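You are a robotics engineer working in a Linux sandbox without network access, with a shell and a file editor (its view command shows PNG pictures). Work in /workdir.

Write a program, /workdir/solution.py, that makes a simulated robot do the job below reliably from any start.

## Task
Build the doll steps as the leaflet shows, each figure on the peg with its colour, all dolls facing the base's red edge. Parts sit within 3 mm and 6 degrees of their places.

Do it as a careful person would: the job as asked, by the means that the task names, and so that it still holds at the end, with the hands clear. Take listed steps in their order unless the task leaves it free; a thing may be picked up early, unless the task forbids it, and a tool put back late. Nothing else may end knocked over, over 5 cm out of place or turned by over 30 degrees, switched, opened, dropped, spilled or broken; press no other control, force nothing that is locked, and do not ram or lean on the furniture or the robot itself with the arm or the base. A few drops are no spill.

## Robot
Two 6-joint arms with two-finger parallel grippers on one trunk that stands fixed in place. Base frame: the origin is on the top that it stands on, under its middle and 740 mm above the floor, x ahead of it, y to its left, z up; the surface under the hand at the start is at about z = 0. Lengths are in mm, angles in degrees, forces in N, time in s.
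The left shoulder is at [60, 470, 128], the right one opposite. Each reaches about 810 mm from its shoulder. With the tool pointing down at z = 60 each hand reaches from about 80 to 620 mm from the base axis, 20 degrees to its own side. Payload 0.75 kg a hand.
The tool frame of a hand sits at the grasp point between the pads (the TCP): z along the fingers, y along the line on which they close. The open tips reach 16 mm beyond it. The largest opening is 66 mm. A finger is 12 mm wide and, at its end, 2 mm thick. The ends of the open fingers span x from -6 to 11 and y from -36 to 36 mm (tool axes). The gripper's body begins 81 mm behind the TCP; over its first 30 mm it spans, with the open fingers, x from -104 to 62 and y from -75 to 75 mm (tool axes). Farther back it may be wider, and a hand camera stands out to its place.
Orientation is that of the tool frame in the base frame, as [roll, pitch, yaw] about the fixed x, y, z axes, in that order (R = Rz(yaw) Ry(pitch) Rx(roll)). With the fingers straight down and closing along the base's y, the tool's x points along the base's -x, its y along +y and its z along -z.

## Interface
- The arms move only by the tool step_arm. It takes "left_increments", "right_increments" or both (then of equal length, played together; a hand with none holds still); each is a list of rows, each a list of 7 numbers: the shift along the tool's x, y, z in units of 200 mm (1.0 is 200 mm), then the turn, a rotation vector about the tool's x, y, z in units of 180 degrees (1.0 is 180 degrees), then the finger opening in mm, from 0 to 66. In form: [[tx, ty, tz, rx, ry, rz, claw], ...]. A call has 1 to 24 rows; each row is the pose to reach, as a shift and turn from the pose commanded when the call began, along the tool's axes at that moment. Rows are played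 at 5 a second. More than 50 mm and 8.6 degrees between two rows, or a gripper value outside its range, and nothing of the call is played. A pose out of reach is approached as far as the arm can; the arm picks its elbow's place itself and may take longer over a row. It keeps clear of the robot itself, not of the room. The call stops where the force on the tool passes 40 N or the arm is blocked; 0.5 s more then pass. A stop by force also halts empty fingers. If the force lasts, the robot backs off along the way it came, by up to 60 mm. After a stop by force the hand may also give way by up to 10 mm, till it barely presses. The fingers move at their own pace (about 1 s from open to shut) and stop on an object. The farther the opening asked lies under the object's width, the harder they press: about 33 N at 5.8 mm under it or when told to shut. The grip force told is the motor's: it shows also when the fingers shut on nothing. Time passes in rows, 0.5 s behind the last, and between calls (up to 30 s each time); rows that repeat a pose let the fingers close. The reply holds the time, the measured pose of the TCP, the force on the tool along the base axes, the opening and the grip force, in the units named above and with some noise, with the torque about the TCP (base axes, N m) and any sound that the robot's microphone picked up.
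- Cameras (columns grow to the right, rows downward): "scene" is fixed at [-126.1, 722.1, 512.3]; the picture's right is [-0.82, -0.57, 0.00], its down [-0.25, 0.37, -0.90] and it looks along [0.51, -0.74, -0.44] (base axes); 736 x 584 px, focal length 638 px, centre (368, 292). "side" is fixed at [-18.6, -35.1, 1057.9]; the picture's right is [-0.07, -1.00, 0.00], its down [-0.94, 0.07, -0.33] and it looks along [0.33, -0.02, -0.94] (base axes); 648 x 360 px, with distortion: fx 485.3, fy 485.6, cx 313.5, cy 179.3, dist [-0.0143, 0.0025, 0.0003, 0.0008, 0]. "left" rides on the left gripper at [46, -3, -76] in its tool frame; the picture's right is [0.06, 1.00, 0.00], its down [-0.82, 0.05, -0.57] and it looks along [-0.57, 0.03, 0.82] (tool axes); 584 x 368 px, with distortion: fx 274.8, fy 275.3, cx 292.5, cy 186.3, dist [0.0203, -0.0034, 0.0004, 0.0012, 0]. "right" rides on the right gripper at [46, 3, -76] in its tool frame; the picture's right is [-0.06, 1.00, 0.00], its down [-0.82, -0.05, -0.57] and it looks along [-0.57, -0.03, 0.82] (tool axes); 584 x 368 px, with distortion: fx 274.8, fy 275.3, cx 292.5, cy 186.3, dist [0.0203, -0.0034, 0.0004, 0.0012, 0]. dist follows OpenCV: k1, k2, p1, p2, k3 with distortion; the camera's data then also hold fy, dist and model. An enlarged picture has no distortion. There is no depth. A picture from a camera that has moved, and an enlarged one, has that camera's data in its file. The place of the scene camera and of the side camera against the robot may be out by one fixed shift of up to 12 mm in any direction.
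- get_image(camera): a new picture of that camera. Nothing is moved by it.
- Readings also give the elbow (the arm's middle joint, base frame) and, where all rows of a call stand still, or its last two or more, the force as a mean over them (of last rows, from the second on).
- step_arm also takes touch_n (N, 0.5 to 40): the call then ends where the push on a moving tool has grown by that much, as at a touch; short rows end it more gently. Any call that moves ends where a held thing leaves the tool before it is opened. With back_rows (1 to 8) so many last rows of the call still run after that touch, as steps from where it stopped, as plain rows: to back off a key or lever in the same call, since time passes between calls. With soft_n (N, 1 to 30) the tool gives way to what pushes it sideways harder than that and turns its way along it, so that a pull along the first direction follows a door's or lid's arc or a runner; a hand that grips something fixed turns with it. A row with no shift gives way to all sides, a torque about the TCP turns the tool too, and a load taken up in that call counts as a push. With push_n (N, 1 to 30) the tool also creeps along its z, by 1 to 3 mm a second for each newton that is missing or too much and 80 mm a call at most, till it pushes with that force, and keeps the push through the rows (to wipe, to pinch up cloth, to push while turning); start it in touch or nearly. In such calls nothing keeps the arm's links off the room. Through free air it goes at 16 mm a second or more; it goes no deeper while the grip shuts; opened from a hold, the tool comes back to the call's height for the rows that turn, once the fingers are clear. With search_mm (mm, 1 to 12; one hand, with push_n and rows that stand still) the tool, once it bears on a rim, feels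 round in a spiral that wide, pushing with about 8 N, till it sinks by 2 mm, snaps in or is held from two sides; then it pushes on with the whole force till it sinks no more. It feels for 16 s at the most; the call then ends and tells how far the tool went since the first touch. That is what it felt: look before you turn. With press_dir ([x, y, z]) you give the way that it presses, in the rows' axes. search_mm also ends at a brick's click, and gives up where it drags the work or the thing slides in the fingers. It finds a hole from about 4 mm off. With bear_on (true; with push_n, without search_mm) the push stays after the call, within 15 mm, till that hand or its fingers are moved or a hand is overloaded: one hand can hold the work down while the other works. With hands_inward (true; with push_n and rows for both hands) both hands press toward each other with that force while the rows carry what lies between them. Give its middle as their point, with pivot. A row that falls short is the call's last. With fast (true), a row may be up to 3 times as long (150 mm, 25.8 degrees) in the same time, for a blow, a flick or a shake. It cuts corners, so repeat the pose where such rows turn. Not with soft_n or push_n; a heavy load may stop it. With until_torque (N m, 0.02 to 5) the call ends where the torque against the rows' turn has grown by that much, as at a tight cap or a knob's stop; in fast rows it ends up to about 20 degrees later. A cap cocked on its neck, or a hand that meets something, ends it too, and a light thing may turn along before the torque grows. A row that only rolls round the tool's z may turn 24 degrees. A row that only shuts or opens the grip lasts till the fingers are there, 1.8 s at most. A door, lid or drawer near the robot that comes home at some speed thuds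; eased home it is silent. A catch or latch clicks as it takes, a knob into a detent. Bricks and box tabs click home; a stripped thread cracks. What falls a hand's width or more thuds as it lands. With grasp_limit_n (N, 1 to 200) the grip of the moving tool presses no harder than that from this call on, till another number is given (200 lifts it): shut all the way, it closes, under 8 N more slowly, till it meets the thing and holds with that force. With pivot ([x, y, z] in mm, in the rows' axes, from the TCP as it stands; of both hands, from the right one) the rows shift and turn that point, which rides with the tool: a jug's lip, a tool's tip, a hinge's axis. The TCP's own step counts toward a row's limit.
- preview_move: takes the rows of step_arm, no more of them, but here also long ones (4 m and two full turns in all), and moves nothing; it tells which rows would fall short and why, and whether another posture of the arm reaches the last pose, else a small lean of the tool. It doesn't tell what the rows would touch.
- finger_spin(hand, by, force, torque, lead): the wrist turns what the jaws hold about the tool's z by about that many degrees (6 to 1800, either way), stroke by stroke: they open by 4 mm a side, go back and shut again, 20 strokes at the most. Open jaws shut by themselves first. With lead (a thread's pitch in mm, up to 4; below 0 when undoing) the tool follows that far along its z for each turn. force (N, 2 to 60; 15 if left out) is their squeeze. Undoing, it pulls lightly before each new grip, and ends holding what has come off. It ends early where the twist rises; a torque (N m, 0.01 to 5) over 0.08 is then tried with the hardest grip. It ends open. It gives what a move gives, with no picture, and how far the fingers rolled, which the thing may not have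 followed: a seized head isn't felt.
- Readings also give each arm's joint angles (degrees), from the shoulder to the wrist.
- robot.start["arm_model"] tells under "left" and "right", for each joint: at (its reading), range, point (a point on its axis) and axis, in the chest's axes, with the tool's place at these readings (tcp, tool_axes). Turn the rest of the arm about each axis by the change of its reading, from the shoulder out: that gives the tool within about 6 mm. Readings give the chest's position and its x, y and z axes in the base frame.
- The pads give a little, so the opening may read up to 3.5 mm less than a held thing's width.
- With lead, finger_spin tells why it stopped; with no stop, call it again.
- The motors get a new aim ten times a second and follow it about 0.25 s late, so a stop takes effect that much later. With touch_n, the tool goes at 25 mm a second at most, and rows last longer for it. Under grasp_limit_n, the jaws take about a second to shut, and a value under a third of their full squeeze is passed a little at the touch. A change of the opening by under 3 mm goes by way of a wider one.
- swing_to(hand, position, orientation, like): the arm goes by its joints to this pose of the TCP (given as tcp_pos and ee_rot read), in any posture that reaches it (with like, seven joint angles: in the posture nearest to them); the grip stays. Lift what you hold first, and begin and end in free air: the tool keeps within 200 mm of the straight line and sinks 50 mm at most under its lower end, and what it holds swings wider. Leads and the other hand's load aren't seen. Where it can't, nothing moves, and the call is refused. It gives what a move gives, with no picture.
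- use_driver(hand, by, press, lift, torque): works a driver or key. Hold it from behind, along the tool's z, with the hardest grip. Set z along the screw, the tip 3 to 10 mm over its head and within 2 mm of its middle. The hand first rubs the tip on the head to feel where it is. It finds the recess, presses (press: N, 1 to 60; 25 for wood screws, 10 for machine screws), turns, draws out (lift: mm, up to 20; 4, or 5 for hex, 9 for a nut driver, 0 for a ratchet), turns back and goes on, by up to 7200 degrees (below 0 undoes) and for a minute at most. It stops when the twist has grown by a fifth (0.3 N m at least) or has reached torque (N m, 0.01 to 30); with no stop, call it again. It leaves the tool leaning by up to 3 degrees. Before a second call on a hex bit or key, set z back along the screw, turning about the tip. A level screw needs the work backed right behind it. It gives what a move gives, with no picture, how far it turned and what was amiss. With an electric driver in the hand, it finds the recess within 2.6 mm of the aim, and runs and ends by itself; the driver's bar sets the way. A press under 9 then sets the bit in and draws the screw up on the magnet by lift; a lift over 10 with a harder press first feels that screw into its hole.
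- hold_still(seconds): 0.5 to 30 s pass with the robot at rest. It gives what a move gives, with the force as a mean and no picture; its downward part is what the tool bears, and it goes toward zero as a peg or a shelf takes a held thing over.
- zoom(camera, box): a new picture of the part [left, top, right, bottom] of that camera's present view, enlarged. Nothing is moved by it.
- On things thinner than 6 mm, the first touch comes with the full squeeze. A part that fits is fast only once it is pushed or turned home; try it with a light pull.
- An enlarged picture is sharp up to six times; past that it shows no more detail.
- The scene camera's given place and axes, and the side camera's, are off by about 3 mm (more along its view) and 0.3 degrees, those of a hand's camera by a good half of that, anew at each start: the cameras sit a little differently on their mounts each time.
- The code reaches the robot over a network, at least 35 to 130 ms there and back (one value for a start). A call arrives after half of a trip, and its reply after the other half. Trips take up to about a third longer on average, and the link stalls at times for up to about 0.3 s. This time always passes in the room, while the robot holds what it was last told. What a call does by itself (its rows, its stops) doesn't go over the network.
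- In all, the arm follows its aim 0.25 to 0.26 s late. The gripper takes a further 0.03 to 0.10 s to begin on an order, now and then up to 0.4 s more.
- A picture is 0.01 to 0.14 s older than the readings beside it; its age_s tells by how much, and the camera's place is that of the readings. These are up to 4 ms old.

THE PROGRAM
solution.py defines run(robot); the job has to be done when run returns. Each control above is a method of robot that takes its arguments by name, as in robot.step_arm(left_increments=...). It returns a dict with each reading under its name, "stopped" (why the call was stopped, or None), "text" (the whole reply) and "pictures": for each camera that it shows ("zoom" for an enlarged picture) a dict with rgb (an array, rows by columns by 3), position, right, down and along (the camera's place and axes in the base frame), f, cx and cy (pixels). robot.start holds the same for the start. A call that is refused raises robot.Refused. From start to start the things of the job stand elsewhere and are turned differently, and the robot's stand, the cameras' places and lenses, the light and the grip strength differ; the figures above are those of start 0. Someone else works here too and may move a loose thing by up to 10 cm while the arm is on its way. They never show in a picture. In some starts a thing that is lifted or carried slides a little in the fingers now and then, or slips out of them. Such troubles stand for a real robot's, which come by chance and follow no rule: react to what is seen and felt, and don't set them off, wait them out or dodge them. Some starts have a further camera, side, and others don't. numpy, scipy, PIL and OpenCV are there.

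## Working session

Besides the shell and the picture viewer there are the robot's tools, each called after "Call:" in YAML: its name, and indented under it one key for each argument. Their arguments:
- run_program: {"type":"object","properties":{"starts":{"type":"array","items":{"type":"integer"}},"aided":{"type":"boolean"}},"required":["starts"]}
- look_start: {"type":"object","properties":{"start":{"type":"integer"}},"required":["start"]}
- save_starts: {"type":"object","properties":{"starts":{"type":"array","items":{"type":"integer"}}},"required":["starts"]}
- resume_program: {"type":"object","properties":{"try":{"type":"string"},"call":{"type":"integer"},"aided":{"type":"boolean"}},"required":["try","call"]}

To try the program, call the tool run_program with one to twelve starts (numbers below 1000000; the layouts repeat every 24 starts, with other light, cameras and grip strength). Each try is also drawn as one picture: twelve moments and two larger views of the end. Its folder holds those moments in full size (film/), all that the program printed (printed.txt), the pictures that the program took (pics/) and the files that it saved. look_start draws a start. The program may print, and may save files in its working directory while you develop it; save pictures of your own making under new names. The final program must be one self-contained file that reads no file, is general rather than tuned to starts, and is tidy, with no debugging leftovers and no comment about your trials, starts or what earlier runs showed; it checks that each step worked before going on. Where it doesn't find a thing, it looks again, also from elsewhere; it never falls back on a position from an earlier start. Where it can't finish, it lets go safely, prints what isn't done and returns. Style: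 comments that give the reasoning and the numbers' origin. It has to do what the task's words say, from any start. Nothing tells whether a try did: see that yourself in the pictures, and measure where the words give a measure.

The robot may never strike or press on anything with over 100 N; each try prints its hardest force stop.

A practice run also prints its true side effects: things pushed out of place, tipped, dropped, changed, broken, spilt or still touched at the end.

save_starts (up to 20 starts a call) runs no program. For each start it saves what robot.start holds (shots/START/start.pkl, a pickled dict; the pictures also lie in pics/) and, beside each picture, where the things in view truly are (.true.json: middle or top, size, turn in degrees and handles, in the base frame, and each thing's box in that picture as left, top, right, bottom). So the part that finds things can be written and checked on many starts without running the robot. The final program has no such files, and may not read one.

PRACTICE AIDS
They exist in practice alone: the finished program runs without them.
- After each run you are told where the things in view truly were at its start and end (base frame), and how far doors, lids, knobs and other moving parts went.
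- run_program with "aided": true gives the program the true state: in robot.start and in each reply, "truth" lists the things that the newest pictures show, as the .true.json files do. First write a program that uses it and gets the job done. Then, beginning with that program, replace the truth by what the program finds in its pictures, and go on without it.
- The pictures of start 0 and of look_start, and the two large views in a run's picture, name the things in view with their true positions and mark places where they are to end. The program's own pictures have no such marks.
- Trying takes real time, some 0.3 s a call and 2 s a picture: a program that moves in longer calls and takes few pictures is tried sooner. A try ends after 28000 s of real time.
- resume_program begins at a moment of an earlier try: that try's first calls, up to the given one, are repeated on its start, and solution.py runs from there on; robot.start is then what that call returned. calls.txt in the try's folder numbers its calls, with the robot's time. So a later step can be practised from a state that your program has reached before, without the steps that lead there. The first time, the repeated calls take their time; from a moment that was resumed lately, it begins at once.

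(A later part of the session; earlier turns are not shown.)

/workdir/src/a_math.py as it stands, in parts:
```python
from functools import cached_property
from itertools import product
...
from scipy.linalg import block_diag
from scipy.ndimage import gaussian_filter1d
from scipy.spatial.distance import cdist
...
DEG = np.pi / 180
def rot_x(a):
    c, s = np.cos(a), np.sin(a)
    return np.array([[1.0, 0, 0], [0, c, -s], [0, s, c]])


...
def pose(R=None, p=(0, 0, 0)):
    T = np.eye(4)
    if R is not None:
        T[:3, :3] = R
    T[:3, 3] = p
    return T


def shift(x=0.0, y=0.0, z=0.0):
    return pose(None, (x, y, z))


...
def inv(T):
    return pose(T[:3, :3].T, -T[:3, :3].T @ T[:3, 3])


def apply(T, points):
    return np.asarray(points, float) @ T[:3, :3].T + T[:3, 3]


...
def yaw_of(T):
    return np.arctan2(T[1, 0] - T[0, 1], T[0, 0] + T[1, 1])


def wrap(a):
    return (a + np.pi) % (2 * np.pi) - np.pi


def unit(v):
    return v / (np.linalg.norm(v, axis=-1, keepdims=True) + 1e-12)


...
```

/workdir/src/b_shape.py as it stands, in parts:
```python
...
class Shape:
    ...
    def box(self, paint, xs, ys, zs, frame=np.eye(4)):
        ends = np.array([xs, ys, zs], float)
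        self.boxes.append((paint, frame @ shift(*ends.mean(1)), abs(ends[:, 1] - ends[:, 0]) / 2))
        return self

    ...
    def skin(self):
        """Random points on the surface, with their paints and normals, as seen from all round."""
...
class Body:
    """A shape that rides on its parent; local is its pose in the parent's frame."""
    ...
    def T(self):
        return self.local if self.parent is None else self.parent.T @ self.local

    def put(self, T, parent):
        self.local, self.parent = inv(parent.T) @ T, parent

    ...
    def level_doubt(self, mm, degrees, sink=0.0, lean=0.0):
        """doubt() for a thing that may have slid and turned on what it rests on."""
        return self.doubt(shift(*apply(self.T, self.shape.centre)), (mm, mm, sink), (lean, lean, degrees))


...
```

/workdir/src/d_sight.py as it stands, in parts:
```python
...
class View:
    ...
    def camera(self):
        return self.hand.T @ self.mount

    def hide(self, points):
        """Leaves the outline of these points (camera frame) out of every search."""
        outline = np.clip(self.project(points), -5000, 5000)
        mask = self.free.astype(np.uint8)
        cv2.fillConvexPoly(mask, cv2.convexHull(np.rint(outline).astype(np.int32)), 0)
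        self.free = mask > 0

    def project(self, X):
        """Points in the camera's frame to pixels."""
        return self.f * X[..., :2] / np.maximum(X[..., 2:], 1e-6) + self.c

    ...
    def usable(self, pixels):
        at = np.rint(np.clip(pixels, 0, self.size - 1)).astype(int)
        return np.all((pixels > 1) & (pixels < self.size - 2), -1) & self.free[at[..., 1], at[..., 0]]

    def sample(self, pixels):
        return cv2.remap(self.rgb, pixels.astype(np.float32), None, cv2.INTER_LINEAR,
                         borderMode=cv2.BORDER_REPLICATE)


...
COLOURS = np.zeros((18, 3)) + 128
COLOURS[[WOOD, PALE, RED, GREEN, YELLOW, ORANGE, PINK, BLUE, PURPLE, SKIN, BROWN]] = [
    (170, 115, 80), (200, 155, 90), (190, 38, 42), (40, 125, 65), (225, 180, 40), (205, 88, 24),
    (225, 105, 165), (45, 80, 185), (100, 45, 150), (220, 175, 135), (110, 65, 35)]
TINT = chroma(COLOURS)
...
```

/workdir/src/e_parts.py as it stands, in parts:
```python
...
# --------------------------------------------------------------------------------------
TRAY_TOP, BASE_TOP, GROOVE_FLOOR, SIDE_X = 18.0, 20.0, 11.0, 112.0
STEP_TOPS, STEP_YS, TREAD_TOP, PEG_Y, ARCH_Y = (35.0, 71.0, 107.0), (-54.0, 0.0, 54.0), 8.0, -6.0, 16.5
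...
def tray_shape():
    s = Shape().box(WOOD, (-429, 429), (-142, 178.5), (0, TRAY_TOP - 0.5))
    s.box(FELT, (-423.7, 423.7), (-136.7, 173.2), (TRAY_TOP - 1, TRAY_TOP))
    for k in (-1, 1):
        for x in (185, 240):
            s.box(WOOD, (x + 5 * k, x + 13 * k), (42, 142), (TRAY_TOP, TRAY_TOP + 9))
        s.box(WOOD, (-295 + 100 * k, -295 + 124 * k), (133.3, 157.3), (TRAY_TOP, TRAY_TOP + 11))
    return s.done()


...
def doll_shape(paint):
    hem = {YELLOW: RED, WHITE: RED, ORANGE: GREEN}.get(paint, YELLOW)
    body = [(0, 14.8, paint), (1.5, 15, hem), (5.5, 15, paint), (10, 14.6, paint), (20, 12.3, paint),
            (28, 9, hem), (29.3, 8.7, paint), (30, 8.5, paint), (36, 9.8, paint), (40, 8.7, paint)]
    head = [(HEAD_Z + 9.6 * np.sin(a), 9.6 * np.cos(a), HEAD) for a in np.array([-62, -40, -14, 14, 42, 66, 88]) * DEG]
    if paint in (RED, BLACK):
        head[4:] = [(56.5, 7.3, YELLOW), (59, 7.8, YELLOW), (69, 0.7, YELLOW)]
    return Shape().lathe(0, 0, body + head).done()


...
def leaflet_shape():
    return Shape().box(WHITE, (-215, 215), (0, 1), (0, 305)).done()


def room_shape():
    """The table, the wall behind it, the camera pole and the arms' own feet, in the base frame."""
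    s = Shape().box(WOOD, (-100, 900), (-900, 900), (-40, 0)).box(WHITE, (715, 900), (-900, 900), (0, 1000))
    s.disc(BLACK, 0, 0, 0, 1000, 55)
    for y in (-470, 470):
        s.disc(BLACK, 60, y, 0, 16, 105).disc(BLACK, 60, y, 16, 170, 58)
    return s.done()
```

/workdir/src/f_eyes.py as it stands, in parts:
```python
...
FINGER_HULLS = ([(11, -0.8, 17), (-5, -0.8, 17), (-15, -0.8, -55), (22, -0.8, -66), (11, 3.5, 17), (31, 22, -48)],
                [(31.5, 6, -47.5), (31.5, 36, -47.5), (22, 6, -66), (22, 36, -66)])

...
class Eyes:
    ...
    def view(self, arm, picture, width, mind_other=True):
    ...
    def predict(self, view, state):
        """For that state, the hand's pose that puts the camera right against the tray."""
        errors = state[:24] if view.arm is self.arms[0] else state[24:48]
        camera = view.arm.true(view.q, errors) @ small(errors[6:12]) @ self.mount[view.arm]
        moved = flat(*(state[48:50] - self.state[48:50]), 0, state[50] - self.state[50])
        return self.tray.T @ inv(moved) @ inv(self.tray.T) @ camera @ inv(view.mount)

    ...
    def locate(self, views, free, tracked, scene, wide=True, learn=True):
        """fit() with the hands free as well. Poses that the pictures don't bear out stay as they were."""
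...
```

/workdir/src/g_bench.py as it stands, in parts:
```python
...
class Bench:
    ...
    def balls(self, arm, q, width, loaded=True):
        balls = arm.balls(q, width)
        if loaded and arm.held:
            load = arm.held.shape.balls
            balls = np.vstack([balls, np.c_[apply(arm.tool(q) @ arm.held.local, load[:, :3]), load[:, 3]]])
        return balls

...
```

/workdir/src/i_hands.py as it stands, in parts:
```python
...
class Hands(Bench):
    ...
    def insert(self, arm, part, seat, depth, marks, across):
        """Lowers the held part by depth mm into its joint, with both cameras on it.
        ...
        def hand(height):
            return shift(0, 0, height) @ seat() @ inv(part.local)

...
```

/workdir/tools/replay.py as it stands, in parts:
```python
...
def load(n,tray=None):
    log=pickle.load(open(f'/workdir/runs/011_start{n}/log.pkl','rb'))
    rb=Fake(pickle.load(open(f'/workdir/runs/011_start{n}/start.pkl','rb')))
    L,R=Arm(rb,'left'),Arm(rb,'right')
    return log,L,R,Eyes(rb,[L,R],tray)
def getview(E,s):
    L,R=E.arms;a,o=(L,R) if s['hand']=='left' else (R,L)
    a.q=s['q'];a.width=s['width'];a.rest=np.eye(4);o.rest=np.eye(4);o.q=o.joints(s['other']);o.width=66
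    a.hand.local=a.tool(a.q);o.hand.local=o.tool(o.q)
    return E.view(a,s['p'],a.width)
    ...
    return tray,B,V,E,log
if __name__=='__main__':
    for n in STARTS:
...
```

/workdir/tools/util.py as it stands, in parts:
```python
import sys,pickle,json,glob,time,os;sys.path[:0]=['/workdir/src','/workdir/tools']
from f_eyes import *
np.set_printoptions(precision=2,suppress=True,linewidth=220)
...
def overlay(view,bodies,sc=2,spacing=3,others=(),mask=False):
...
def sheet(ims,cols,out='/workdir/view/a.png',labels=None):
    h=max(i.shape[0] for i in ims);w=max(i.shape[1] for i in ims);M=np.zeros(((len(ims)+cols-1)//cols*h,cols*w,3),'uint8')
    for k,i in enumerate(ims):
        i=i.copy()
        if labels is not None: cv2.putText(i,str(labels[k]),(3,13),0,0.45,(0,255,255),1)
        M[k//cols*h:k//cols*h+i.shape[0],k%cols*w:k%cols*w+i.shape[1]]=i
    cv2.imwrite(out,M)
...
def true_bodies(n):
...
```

View /workdir/view/a.png

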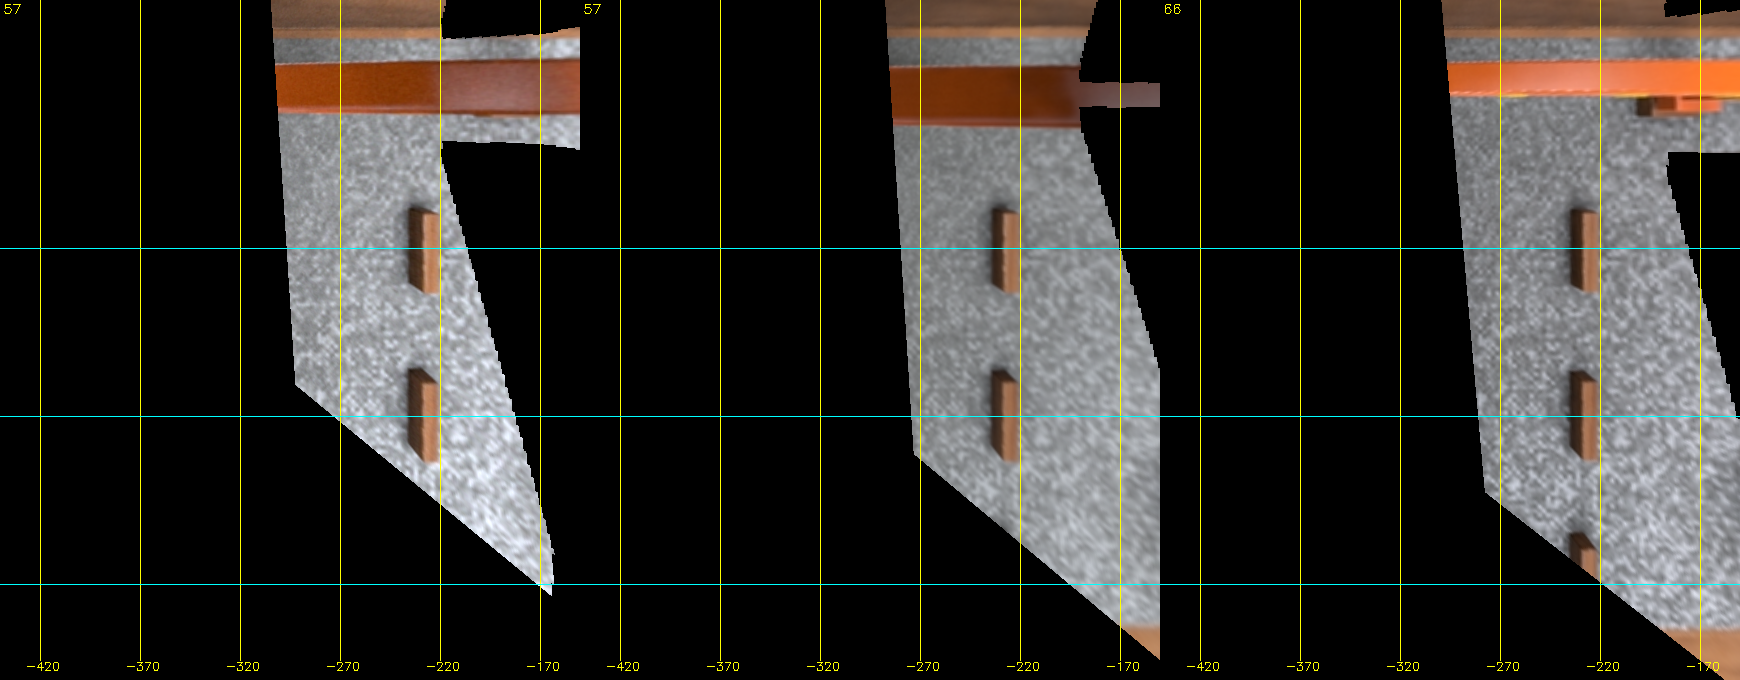

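```bash
cd /workdir; export OMP_NUM_THREADS=1; python3 - <<'E'
p='src/e_parts.py';s=open(p).read()
s=s.replace("18.0, 20.0, 11.0, 112.0","18.0, 20.0, 12.0, 112.0")
s=s.replace('''        s.box(WOOD, (-295 + 100''','''        for y in (66, -18, -102):
            s.box(WOOD, (-295 + 66 * k, -295 + 74 * k), (y - 21, y + 19), (TRAY_TOP, TRAY_TOP + 9))
        s.box(WOOD, (-295 + 100''')
s=s.replace("WHITE: RED, ORANGE: GREEN}","WHITE: RED, ORANGE: GREEN, PINK: GREEN}")
s=s.replace("(-100, 900), (-900, 900), (-40, 0)","(-100, 900), (-660, 660), (-40, 0)")
open(p,'w').write(s)
p='src/f_eyes.py';s=open(p).read();s=s.replace("(22, 36, -66)","(22, 50, -66)");open(p,'w').write(s)
p='src/a_math.py';s=open(p).read();s=s.replace("import gaussian_filter1d","import gaussian_filter, gaussian_filter1d");open(p,'w').write(s)
p='src/d_sight.py';s=open(p).read()
s=s.replace('''COLOURS[[WOOD, PALE, RED, GREEN, YELLOW, ORANGE, PINK, BLUE, PURPLE, SKIN, BROWN]] = [
    (170, 115, 80), (200, 155, 90), (190, 38, 42), (40, 125, 65), (225, 180, 40), (205, 88, 24),
    (225, 105, 165), (45, 80, 185), (100, 45, 150), (220, 175, 135), (110, 65, 35)]''','''COLOURS[WOOD:] = [(180, 122, 85), (200, 155, 90), (150, 150, 150), (190, 38, 42), (40, 125, 65), (225, 180, 40),
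                  (205, 88, 24), (225, 222, 218), (225, 105, 165), (45, 80, 185), (100, 45, 150), (45, 42, 42),
                  (150, 155, 165), (220, 175, 135), (130, 82, 48), (45, 42, 42), (45, 42, 42)]''')
open(p,'w').write(s)
E
cat > src/f_find.py <<'E'
from f_eyes import *


# --------------------------------------------------------------------------------------
# Finding a part anew. Each pixel gives the odds that it shows a certain paint rather than
# what is known to lie behind it; a pose is as good as the odds summed over the part's skin.
# --------------------------------------------------------------------------------------
def colour_code(rgb):
    """One of 32 x 32 x 32 cells, on a root scale so that dark colours are told apart too."""
    k = (np.sqrt(np.clip(rgb, 0, 255)) * 2).astype(int)
    return (k[..., 0] * 32 + k[..., 1]) * 32 + k[..., 2]


def colour_shares(codes):
    counts = np.bincount(codes, minlength=32 ** 3).astype(np.float32).reshape(32, 32, 32)
    return gaussian_filter(counts, 0.6).ravel() / (len(codes) + 1)


@cache
def paint_table():
    """For each paint, the log share of each colour cell under light of all strengths."""
    rng, n, table = np.random.default_rng(0), 40000, []
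    for colour in COLOURS:
        light = np.exp(rng.normal(-0.35, 0.33, (n, 1)))
        # Shade is lit by the wooden table and so is warmer; gloss adds white.
        cast = np.exp(rng.normal(0.06 - 0.06 * light, 0.06) * [1, 0, -1.3] + rng.normal(0, 0.035, (n, 3)))
        table.append(colour_shares(colour_code(np.hypot(colour * light, rng.exponential(28, (n, 1)) * light ** 0.5) * cast)))
    table[HEAD] = 0.7 * table[HEAD] + 0.3 * table[SKIN]
    return np.log(np.array(table) + 1e-6)


class Evidence:
    """A view, held against the scene that is known to be in it."""

    def __init__(self, view, scene):
        self.view, self.camera = view, view.camera
        width, height = view.size
        grid = np.stack(np.meshgrid(np.arange(1.5, width + 2, 4), np.arange(1.5, height + 2, 4)), -1)
        depth, label, _ = cast(scene, self.camera[:3, 3], view.rays(grid.reshape(-1, 2)) @ self.camera[:3, :3].T)

        def enlarged(cells):
            return np.kron(cells.reshape(grid.shape[:2]), np.ones((4, 4), cells.dtype))[:height, :width]

        self.depth, self.code, label = enlarged(np.minimum(depth, 1e4)), colour_code(view.rgb), enlarged(label)
        expected = np.full(self.code.shape, 2e-5)
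        for paint in np.unique(label[view.free]):
            region = label == paint
            shares = colour_shares(self.code[region & view.free])
            # The scene is a few pixels out, so near a border either side's colours are expected.
            region = cv2.dilate(region.astype(np.uint8), np.ones((7, 7))) > 0
            expected[region] = np.maximum(expected[region], shares[self.code[region]])
        self.expected = np.log(expected)

    def odds(self, paint, row, column):
        return np.clip(paint_table()[paint, self.code[row, column]] - self.expected[row, column], -2, 3)

    def score(self, shape, R, p, count=150):
        """For many poses: the odds summed over the skin that shows, and the share of it that does."""
        points, paint, normal = (a[:count] for a in shape.skin)
        turn = (self.camera[:3, :3].T @ R).transpose(0, 2, 1)
        X = points @ turn + apply(inv(self.camera), p)[:, None]
        far = np.linalg.norm(X, axis=2)
        pixels = self.view.project(X)
        column, row = np.rint(np.clip(pixels, 0, self.view.size - 1)).astype(int).transpose(2, 0, 1)
        shows = self.view.usable(pixels) & (np.sum(normal @ turn * X, 2) < -0.3 * far)
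        shows &= far < self.depth[row, column] + 10
        return np.mean(shows * self.odds(paint, row, column), 1), shows.mean(1)

    def hints(self, paint):
        """Rays toward the pixels that speak for the paint, with their weights."""
        row, column = np.nonzero(self.view.free[::2, ::2] & (self.depth[::2, ::2] < 900))
        weight = self.odds(paint, 2 * row, 2 * column) - 0.8
        keep = weight > 0
        return self.view.rays(2.0 * np.c_[column, row][keep]) @ self.camera[:3, :3].T, weight[keep] ** 2


class Ground:
    """The height of the scene on a 3 mm grid over the work area."""
    FIRST, LAST = np.array([40.0, -640]), np.array([700.0, 600])

    def __init__(self, scene):
        x, y = np.meshgrid(*(np.arange(a, b + 3, 3) for a, b in zip(self.FIRST, self.LAST)), indexing="ij")
        eye = np.array([0, 0, 1e6])
        rays = unit(np.c_[x.ravel(), y.ravel(), 0 * x.ravel()] - eye)
        self.heights = np.clip(eye[2] + cast(scene, eye, rays)[0] * rays[:, 2], 0, 400).reshape(x.shape)

    def under(self, xy):
        at = np.rint((np.clip(xy, self.FIRST, self.LAST) - self.FIRST) / 3).astype(int)
        return self.heights[at[..., 0], at[..., 1]]

    def rest(self, shape, R, xy):
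        """Where the shape's origin is when, so turned, it rests with its centre over xy."""
        points = shape.balls[:, :3] - shape.centre
        points = points[::len(points) // 150 + 1] @ R.transpose(0, 2, 1)
        # Drawn in a little, so that a part does not seem to rest on what is merely beside it.
        z = np.max(self.under(xy[:, None] + 0.7 * points[..., :2]) - points[..., 2], 1)
        return np.c_[xy, z] - R @ shape.centre


def best_pose(shape, rests, evidence, ground, near=None):
    """The pose that the evidence favours most, its score, and how much of the shape shows.

    rests lists the ways it may lie, as turns about its x and y and how far these may vary.
    near, a point and a distance, limits the search.
    """
    rng = np.random.default_rng(0)
    points, paints, _ = shape.skin
    rests, guesses = np.array(rests, float) * DEG, []

    def turns(x):
        return Rotation.from_euler("ZXY", x[:, 2:5]).as_matrix()

    def judge(x):
        R = turns(x)
        p = ground.rest(shape, R, x[:, :2])
        score, shown = np.sum([e.score(shape, R, p) for e in evidence], 0)
        allowed = np.all((x[:, :2] > ground.FIRST) & (x[:, :2] < ground.LAST), 1) & (p[:, 2] < 160)
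        if near is not None:
            allowed &= np.linalg.norm(x[:, :2] - near[0][:2], axis=1) < near[1]
        return np.where(allowed, score, -10), shown, p

    # First guesses put a random point of the skin on the ray of a pixel that has its paint.
    for paint in np.flatnonzero(np.bincount(paints) > 0.04 * len(paints)):
        hints = [e.hints(paint) for e in evidence]
        weight = np.concatenate([w for _, w in hints])
        if len(weight):
            n = 500
            pick = rng.choice(len(weight), n, p=weight / weight.sum())
            eye = np.vstack([np.tile(e.camera[:3, 3], (len(w), 1)) for e, (_, w) in zip(evidence, hints)])[pick]
            ray = np.vstack([r for r, _ in hints])[pick]
            x = np.c_[np.zeros((n, 2)), rng.uniform(0, 2 * np.pi, n), rests[rng.integers(len(rests), size=n)]]
            R = turns(x)
            point = points[rng.choice(np.flatnonzero(paints == paint), n)]
            offset, height = (R @ (point - shape.centre)[..., None])[..., 0], np.full(n, 30.0)
            for _ in range(2):
                x[:, :2] = (eye + ray * ((height - eye[:, 2]) / np.minimum(ray[:, 2], -0.05))[:, None] - offset)[:, :2]
                height = (ground.rest(shape, R, x[:, :2]) + (R @ point[..., None])[..., 0])[:, 2]
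            guesses.append(x)
    if not guesses:
        return np.eye(4), 0.0, 0.0
    x = np.vstack(guesses)
    # The best of each way of lying then climb on their own, in ever smaller random steps.
    score = judge(x)[0]
    x = np.vstack([x[np.argsort(-np.where(np.all(x[:, 3:] == r, 1), score, -20))[:36 // len(rests)]] for r in rests])
    for size, keep in zip((1, 1, 0.7, 0.5, 0.35, 0.25, 0.15, 0.1, 0.06), (36, 24, 16, 12, 8, 6, 4, 3, 1)):
        steps = np.c_[np.tile([0.16 * shape.radius] * 2 + [0.25], (len(x), 1)), x[:, 5], x[:, 6], 0 * x[:, 5:]]
        children = 300 // len(x) if len(x) > 8 else 30
        trial = x[:, None] + size * steps[:, None] * rng.normal(size=(len(x), children, 7)) * (np.arange(children) > 0)[:, None]
        score = judge(trial.reshape(-1, 7))[0].reshape(len(x), children)
        x = trial[np.arange(len(x)), score.argmax(1)][np.argsort(-score.max(1))[:keep]]
    score, shown, p = judge(x)
    return pose(turns(x)[0], p[0]), score[0], shown[0]
E
sed -i 's/from functools import cached_property/from functools import cache, cached_property/' src/a_math.py; sed -i 's/^from f_eyes import/from f_find import/' src/g_bench.py tools/util.py
cat > tools/tf.py <<'E'
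from replay import *
RESTS=dict(doll=[(0,0,0,0),(95,0,12,0)],base=[(0,0,0,0)])
def calib(n):
    tray,B=true_bodies(n);log,L,R,E=load(n,tray);V=[]
    kit=[b for k,b in B.items() if not hasattr(b,'truth') and k!='base']
    for s in log[:12]:
        v=getview(E,s);v.raw=v.rgb/v.gain
        for _ in range(2):
            f=E.locate([v],{b:b.level_doubt(1,.5) for b in kit},[tray]+kit,[tray]+kit,learn=_==1)
            if _==0 and not hasattr(v.arm,'bal'):
                px=np.random.rand(3000,2)*v.size;px=px[v.usable(px)];c=v.camera;p=cast([tray]+kit,c[:3,3],v.rays(px)@c[:3,:3].T)[1]
                g=(110/np.median(v.sample(px[p==FELT][None])[0],0)).astype('float32');E.gain[v.arm]*=g;v.rgb*=g;v.arm.bal=1
        v.hand=Body('was',None,inv(tray.T)@v.hand.T,tray);V.append(v)
    for v in V:
        v.hand.put(E.predict(v,E.state),tray);E.locate([v],{},[tray]+kit,[tray]+kit,learn=False)
    return tray,B,V,kit,E
if __name__=='__main__':
  for n in map(int,sys.argv[1:]):
    tray,B,V,kit,E=calib(n);print(n,*E.gain.values())
    scene=[Body('room',room_shape(),np.eye(4)),tray]+kit+[Body('leaflet',leaflet_shape(),shift(-185,212,0)@pose(rot_x(-33*DEG)),tray)]
    t=time.time();EV=[Evidence(v,scene) for v in V];G=Ground(scene);t1=time.time()-t;found=[]
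    for k in ['base']+[k for k in B if hasattr(B[k],'truth')]:
        b=B[k];t=time.time();T,s,sh=best_pose(b.shape,RESTS['base' if k=='base' else 'doll'],EV,G);t=time.time()-t
        K=true_bodies(n)[0].T;c=apply(K@inv(tray.T)@T,b.shape.centre);tr=getattr(b,'truth',None)
        true=np.array(tr['centre']) if tr else apply(K@b.local,b.shape.centre)
        # best rival: the same search with the true one explained away
        rv=Body(k,b.shape,T);E2=[]
        for e in EV:
            import copy;e=copy.copy(e);e.view=copy.copy(e.view);P=apply(inv(e.camera)@T,list(product(*zip(b.shape.lo-4,b.shape.hi+4))))
            if P[:,2].min()>5: e.view.hide(P)
            E2.append(e)
        _,s2,sh2=best_pose(b.shape,RESTS['base' if k=='base' else 'doll'],E2,G)
        print('  %-14s %.1fs score %.2f shown %.2f mean %.2f | rival %.2f %.2f | err'%(k,t,s,sh,s/(sh+1e-9),s2,s2/(sh2+1e-9)),c-true,'tilt %.0f/%s'%(np.arccos(T[2,2])/DEG,tr and tr['tilt']),'' if tr else wrap(yaw_of(inv(b.T)@T))/DEG)
        found.append(rv)
        if k=='base': scene.append(rv);EV=[Evidence(v,scene) for v in V];G=Ground(scene)
    print('  evidence %.1fs'%t1)
    sheet([overlay(v,found,1,3,scene) for v in V],3,labels=range(12))
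E
python3 tools/tf.py 24 29
```

```text
24 [0.89 1.   1.27] [0.82 0.92 1.15]
  base           1.0s score 0.00 shown 0.00 mean 0.00 | rival 0.00 0.00 | err [304.05 488.96 130.46] tilt 0/None 25.575931486870715
  yellow doll    0.9s score 3.04 shown 2.12 mean 1.44 | rival 0.08 0.08 | err [-2.65  2.17 -0.2 ] tilt 0/0 
  blue doll      0.8s score 3.62 shown 2.03 mean 1.79 | rival -0.00 -0.27 | err [-2.49  4.41 -0.2 ] tilt 0/0 
  pink doll      0.9s score 2.96 shown 1.65 mean 1.80 | rival 0.05 1.81 | err [-1.94  1.2  -0.2 ] tilt 0/0 
  white doll     0.9s score 2.10 shown 1.47 mean 1.42 | rival 0.72 0.57 | err [-3.43  3.51 -0.2 ] tilt 0/0 
  purple doll    1.0s score 1.78 shown 1.13 mean 1.57 | rival 0.33 1.30 | err [-1.22 -0.07 -0.2 ] tilt 0/0 
  green doll     0.9s score 1.94 shown 1.62 mean 1.20 | rival 0.54 2.20 | err [-4.12  2.58  0.97] tilt 93/98 
  orange doll    0.9s score 3.18 shown 1.88 mean 1.69 | rival 0.13 1.25 | err [-2.16  2.06 -0.2 ] tilt 0/0 
  red doll       0.9s score 1.65 shown 1.29 mean 1.28 | rival 0.12 0.62 | err [-1.95  0.84 -0.5 ] tilt 0/0 
  toy water pot  1.0s score 1.96 shown 1.10 mean 1.78 | rival 0.12 0.44 | err [-2.93  3.39  3.  ] tilt 102/104 
  black doll     0.9s score 1.11 shown 1.11 mean 1.00 | rival 0.49 0.37 | err [-2.77  1.44 -0.5 ] tilt 0/0 
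  evidence 0.7s
29 [1.07 1.19 1.53] [0.85 0.96 1.13]
  base           0.9s score 0.00 shown 0.00 mean 0.00 | rival 0.00 0.00 | err [438.86 513.22 124.38] tilt 0/None -69.02109754868854
  yellow doll    0.9s score 1.33 shown 1.47 mean 0.90 | rival 0.05 0.04 | err [-5.08  1.02 -0.2 ] tilt 0/0 
  blue doll      0.9s score 2.76 shown 1.51 mean 1.82 | rival 0.00 0.00 | err [-3.63 -0.4  -0.2 ] tilt 0/0 
  pink doll      0.9s score 2.63 shown 1.48 mean 1.78 | rival 0.00 0.00 | err [-1.94  1.26 -0.2 ] tilt 0/0 
  white doll     1.0s score 1.96 shown 1.67 mean 1.18 | rival 0.50 0.66 | err [ 1.96  0.57 -0.2 ] tilt nan/0 
  purple doll    1.0s score 2.94 shown 1.58 mean 1.86 | rival 0.00 0.00 | err [-2.61  2.8  -0.2 ] tilt 0/0 
  green doll     1.1s score 1.73 shown 1.69 mean 1.02 | rival 0.00 0.71 | err [-3.81  3.63 -0.2 ] tilt 0/0 
  orange doll    1.2s score 2.89 shown 2.05 mean 1.41 | rival 0.01 0.44 | err [-5.42  1.19 -0.2 ] tilt 0/0 
  red doll       1.0s score 2.98 shown 1.87 mean 1.59 | rival 0.01 0.16 | err [-0.3   0.24 -0.5 ] tilt 0/0 
  toy water pot  1.3s score 0.72 shown 1.53 mean 0.47 | rival 0.14 0.26 | err [-1.23  1.71 -0.  ] tilt 0/0 
  black doll     1.1s score 1.70 shown 1.86 mean 0.91 | rival 1.18 1.28 | err [-2.41  0.36 -0.5 ] tilt 0/0 
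  evidence 0.7s/workdir/tools/tf.py:33: RuntimeWarning: invalid value encountered in arccos
  print('  %-14s %.1fs score %.2f shown %.2f mean %.2f | rival %.2f %.2f | err'%(k,t,s,sh,s/(sh+1e-9),s2,s2/(sh2+1e-9)),c-true,'tilt %.0f/%s'%(np.arccos(T[2,2])/DEG,tr and tr['tilt']),'' if tr else wrap(yaw_of(inv(b.T)@T))/DEG)
```

```bash
cd /workdir; export OMP_NUM_THREADS=1; cat > /tmp/t.py <<'E'
import sys;sys.path.insert(0,'/workdir/tools')
from tf import *
tray,B,V,kit,E=calib(29)
scene=[Body('room',room_shape(),np.eye(4)),tray]+kit+[Body('leaflet',leaflet_shape(),shift(-185,212,0)@pose(rot_x(-33*DEG)),tray)]
EV=[Evidence(v,scene) for v in V];b=B['base'];T=b.T
print(np.array([e.score(b.shape,T[None,:3,:3],T[None,:3,3]) for e in EV])[...,0].T)
ims=[]
for k in (1,2,5):
  e=EV[k];r,c=np.mgrid[:372,:584];ims.append(overlay(e.view,[b],1))
  for p in (WOOD,RED,BLACK,WHITE,GREY): ims.append(cv2.applyColorMap(((e.odds(p,r,c)*e.view.free+2)*51).astype('uint8'),cv2.COLORMAP_JET))
sheet([cv2.resize(i,None,fx=.55,fy=.55,interpolation=3) for i in ims],6)
E
python3 /tmp/t.py
```

```text
[[-0.28 -0.37 -0.82 -0.33  0.   -0.62 -0.34 -0.31  0.   -0.1  -0.    0.  ]
 [ 0.22  0.31  0.43  0.36  0.11  0.46  0.31  0.27  0.    0.39  0.16  0.  ]]
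```

View /workdir/view/a.png

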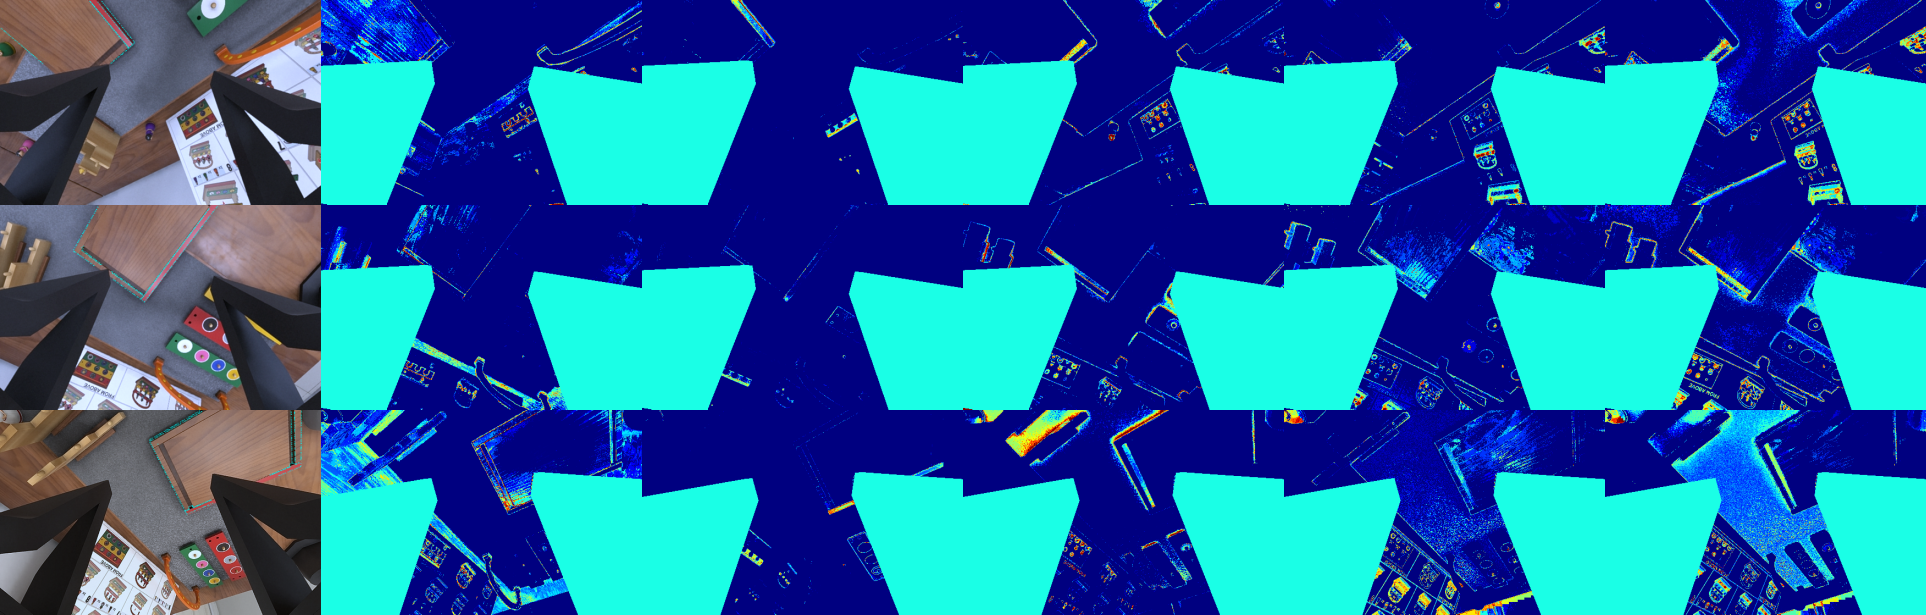

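```bash
cd /workdir; export OMP_NUM_THREADS=1; cat > /tmp/t.py <<'E'
import sys;sys.path.insert(0,'/workdir/tools')
from tf import *
for n in STARTS:
  tray,B,V,kit,E=calib(n);sc=[tray]+[b for b in B.values()]
  for a in E.arms:
    F=[];A=[]
    for v in V:
        if v.arm is not a: continue
        px=np.random.rand(6000,2)*v.size;px=px[v.usable(px)];c=v.camera;p=cast(sc,c[:3,3],v.rays(px)@c[:3,:3].T)[1]
        rgb=cv2.blur(v.raw,(5,5))[px[:,1].astype(int),px[:,0].astype(int)];F.append(rgb[p==FELT]);A.append(rgb)
    F=np.vstack(F);A=np.vstack(A);f=np.median(F,0)
    A=A[(A.max(1)<235)&(A.min(1)>25)];t=np.log(A[:,[0,2]]/A[:,1:2]);m=np.zeros(2)
    for r in(.3,.2,.15,.1,.1):
        k=np.linalg.norm(t-m,axis=1)<r;m=np.median(t[k],0)
    g=np.percentile(A[k,1],[30,40,50])
    print(n,a.name,'felt',np.log(f[[0,2]]/f[1]),int(f[1]),'free',m,g.round(),'%.2f'%k.mean())
E
python3 /tmp/t.py
```

```text
24 left felt [ 0.06 -0.09] 101 free [ 0.04 -0.09] [ 99. 106. 115.] 0.31
24 right felt [ 0.   -0.07] 114 free [-0.   -0.07] [107. 112. 115.] 0.27
26 left felt [ 0.1  -0.16] 95 free [ 0.07 -0.14] [ 93. 102. 110.] 0.31
26 right felt [ 0.06 -0.13] 110 free [ 0.06 -0.12] [101. 106. 111.] 0.24
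29 left felt [ 0.01 -0.07] 85 free [ 0.   -0.06] [ 84.  92. 101.] 0.36
29 right felt [ 0.1  -0.12] 105 free [ 0.1  -0.11] [ 97. 102. 106.] 0.30
31 left felt [ 0.05 -0.11] 96 free [ 0.04 -0.1 ] [ 99. 109. 125.] 0.34
31 right felt [ 0.01 -0.08] 118 free [ 0.01 -0.08] [109. 115. 119.] 0.29
32 left felt [ 0.14 -0.21] 78 free [ 0.11 -0.18] [76. 84. 92.] 0.28
32 right felt [ 0.09 -0.15] 98 free [ 0.08 -0.15] [89. 94. 98.] 0.26
37 left felt [ 0.13 -0.16] 106 free [ 0.12 -0.15] [111. 123. 135.] 0.36
37 right felt [ 0.16 -0.18] 89 free [ 0.15 -0.18] [84. 88. 92.] 0.31
38 left felt [ 0.06 -0.12] 119 free [ 0.04 -0.1 ] [116. 126. 135.] 0.29
38 right felt [ 0.11 -0.14] 122 free [ 0.11 -0.13] [113. 118. 122.] 0.27
45 left felt [ 0.1  -0.15] 88 free [ 0.04 -0.13] [ 93. 112. 133.] 0.37
45 right felt [ 0.04 -0.12] 116 free [ 0.03 -0.11] [102. 110. 117.] 0.27
```

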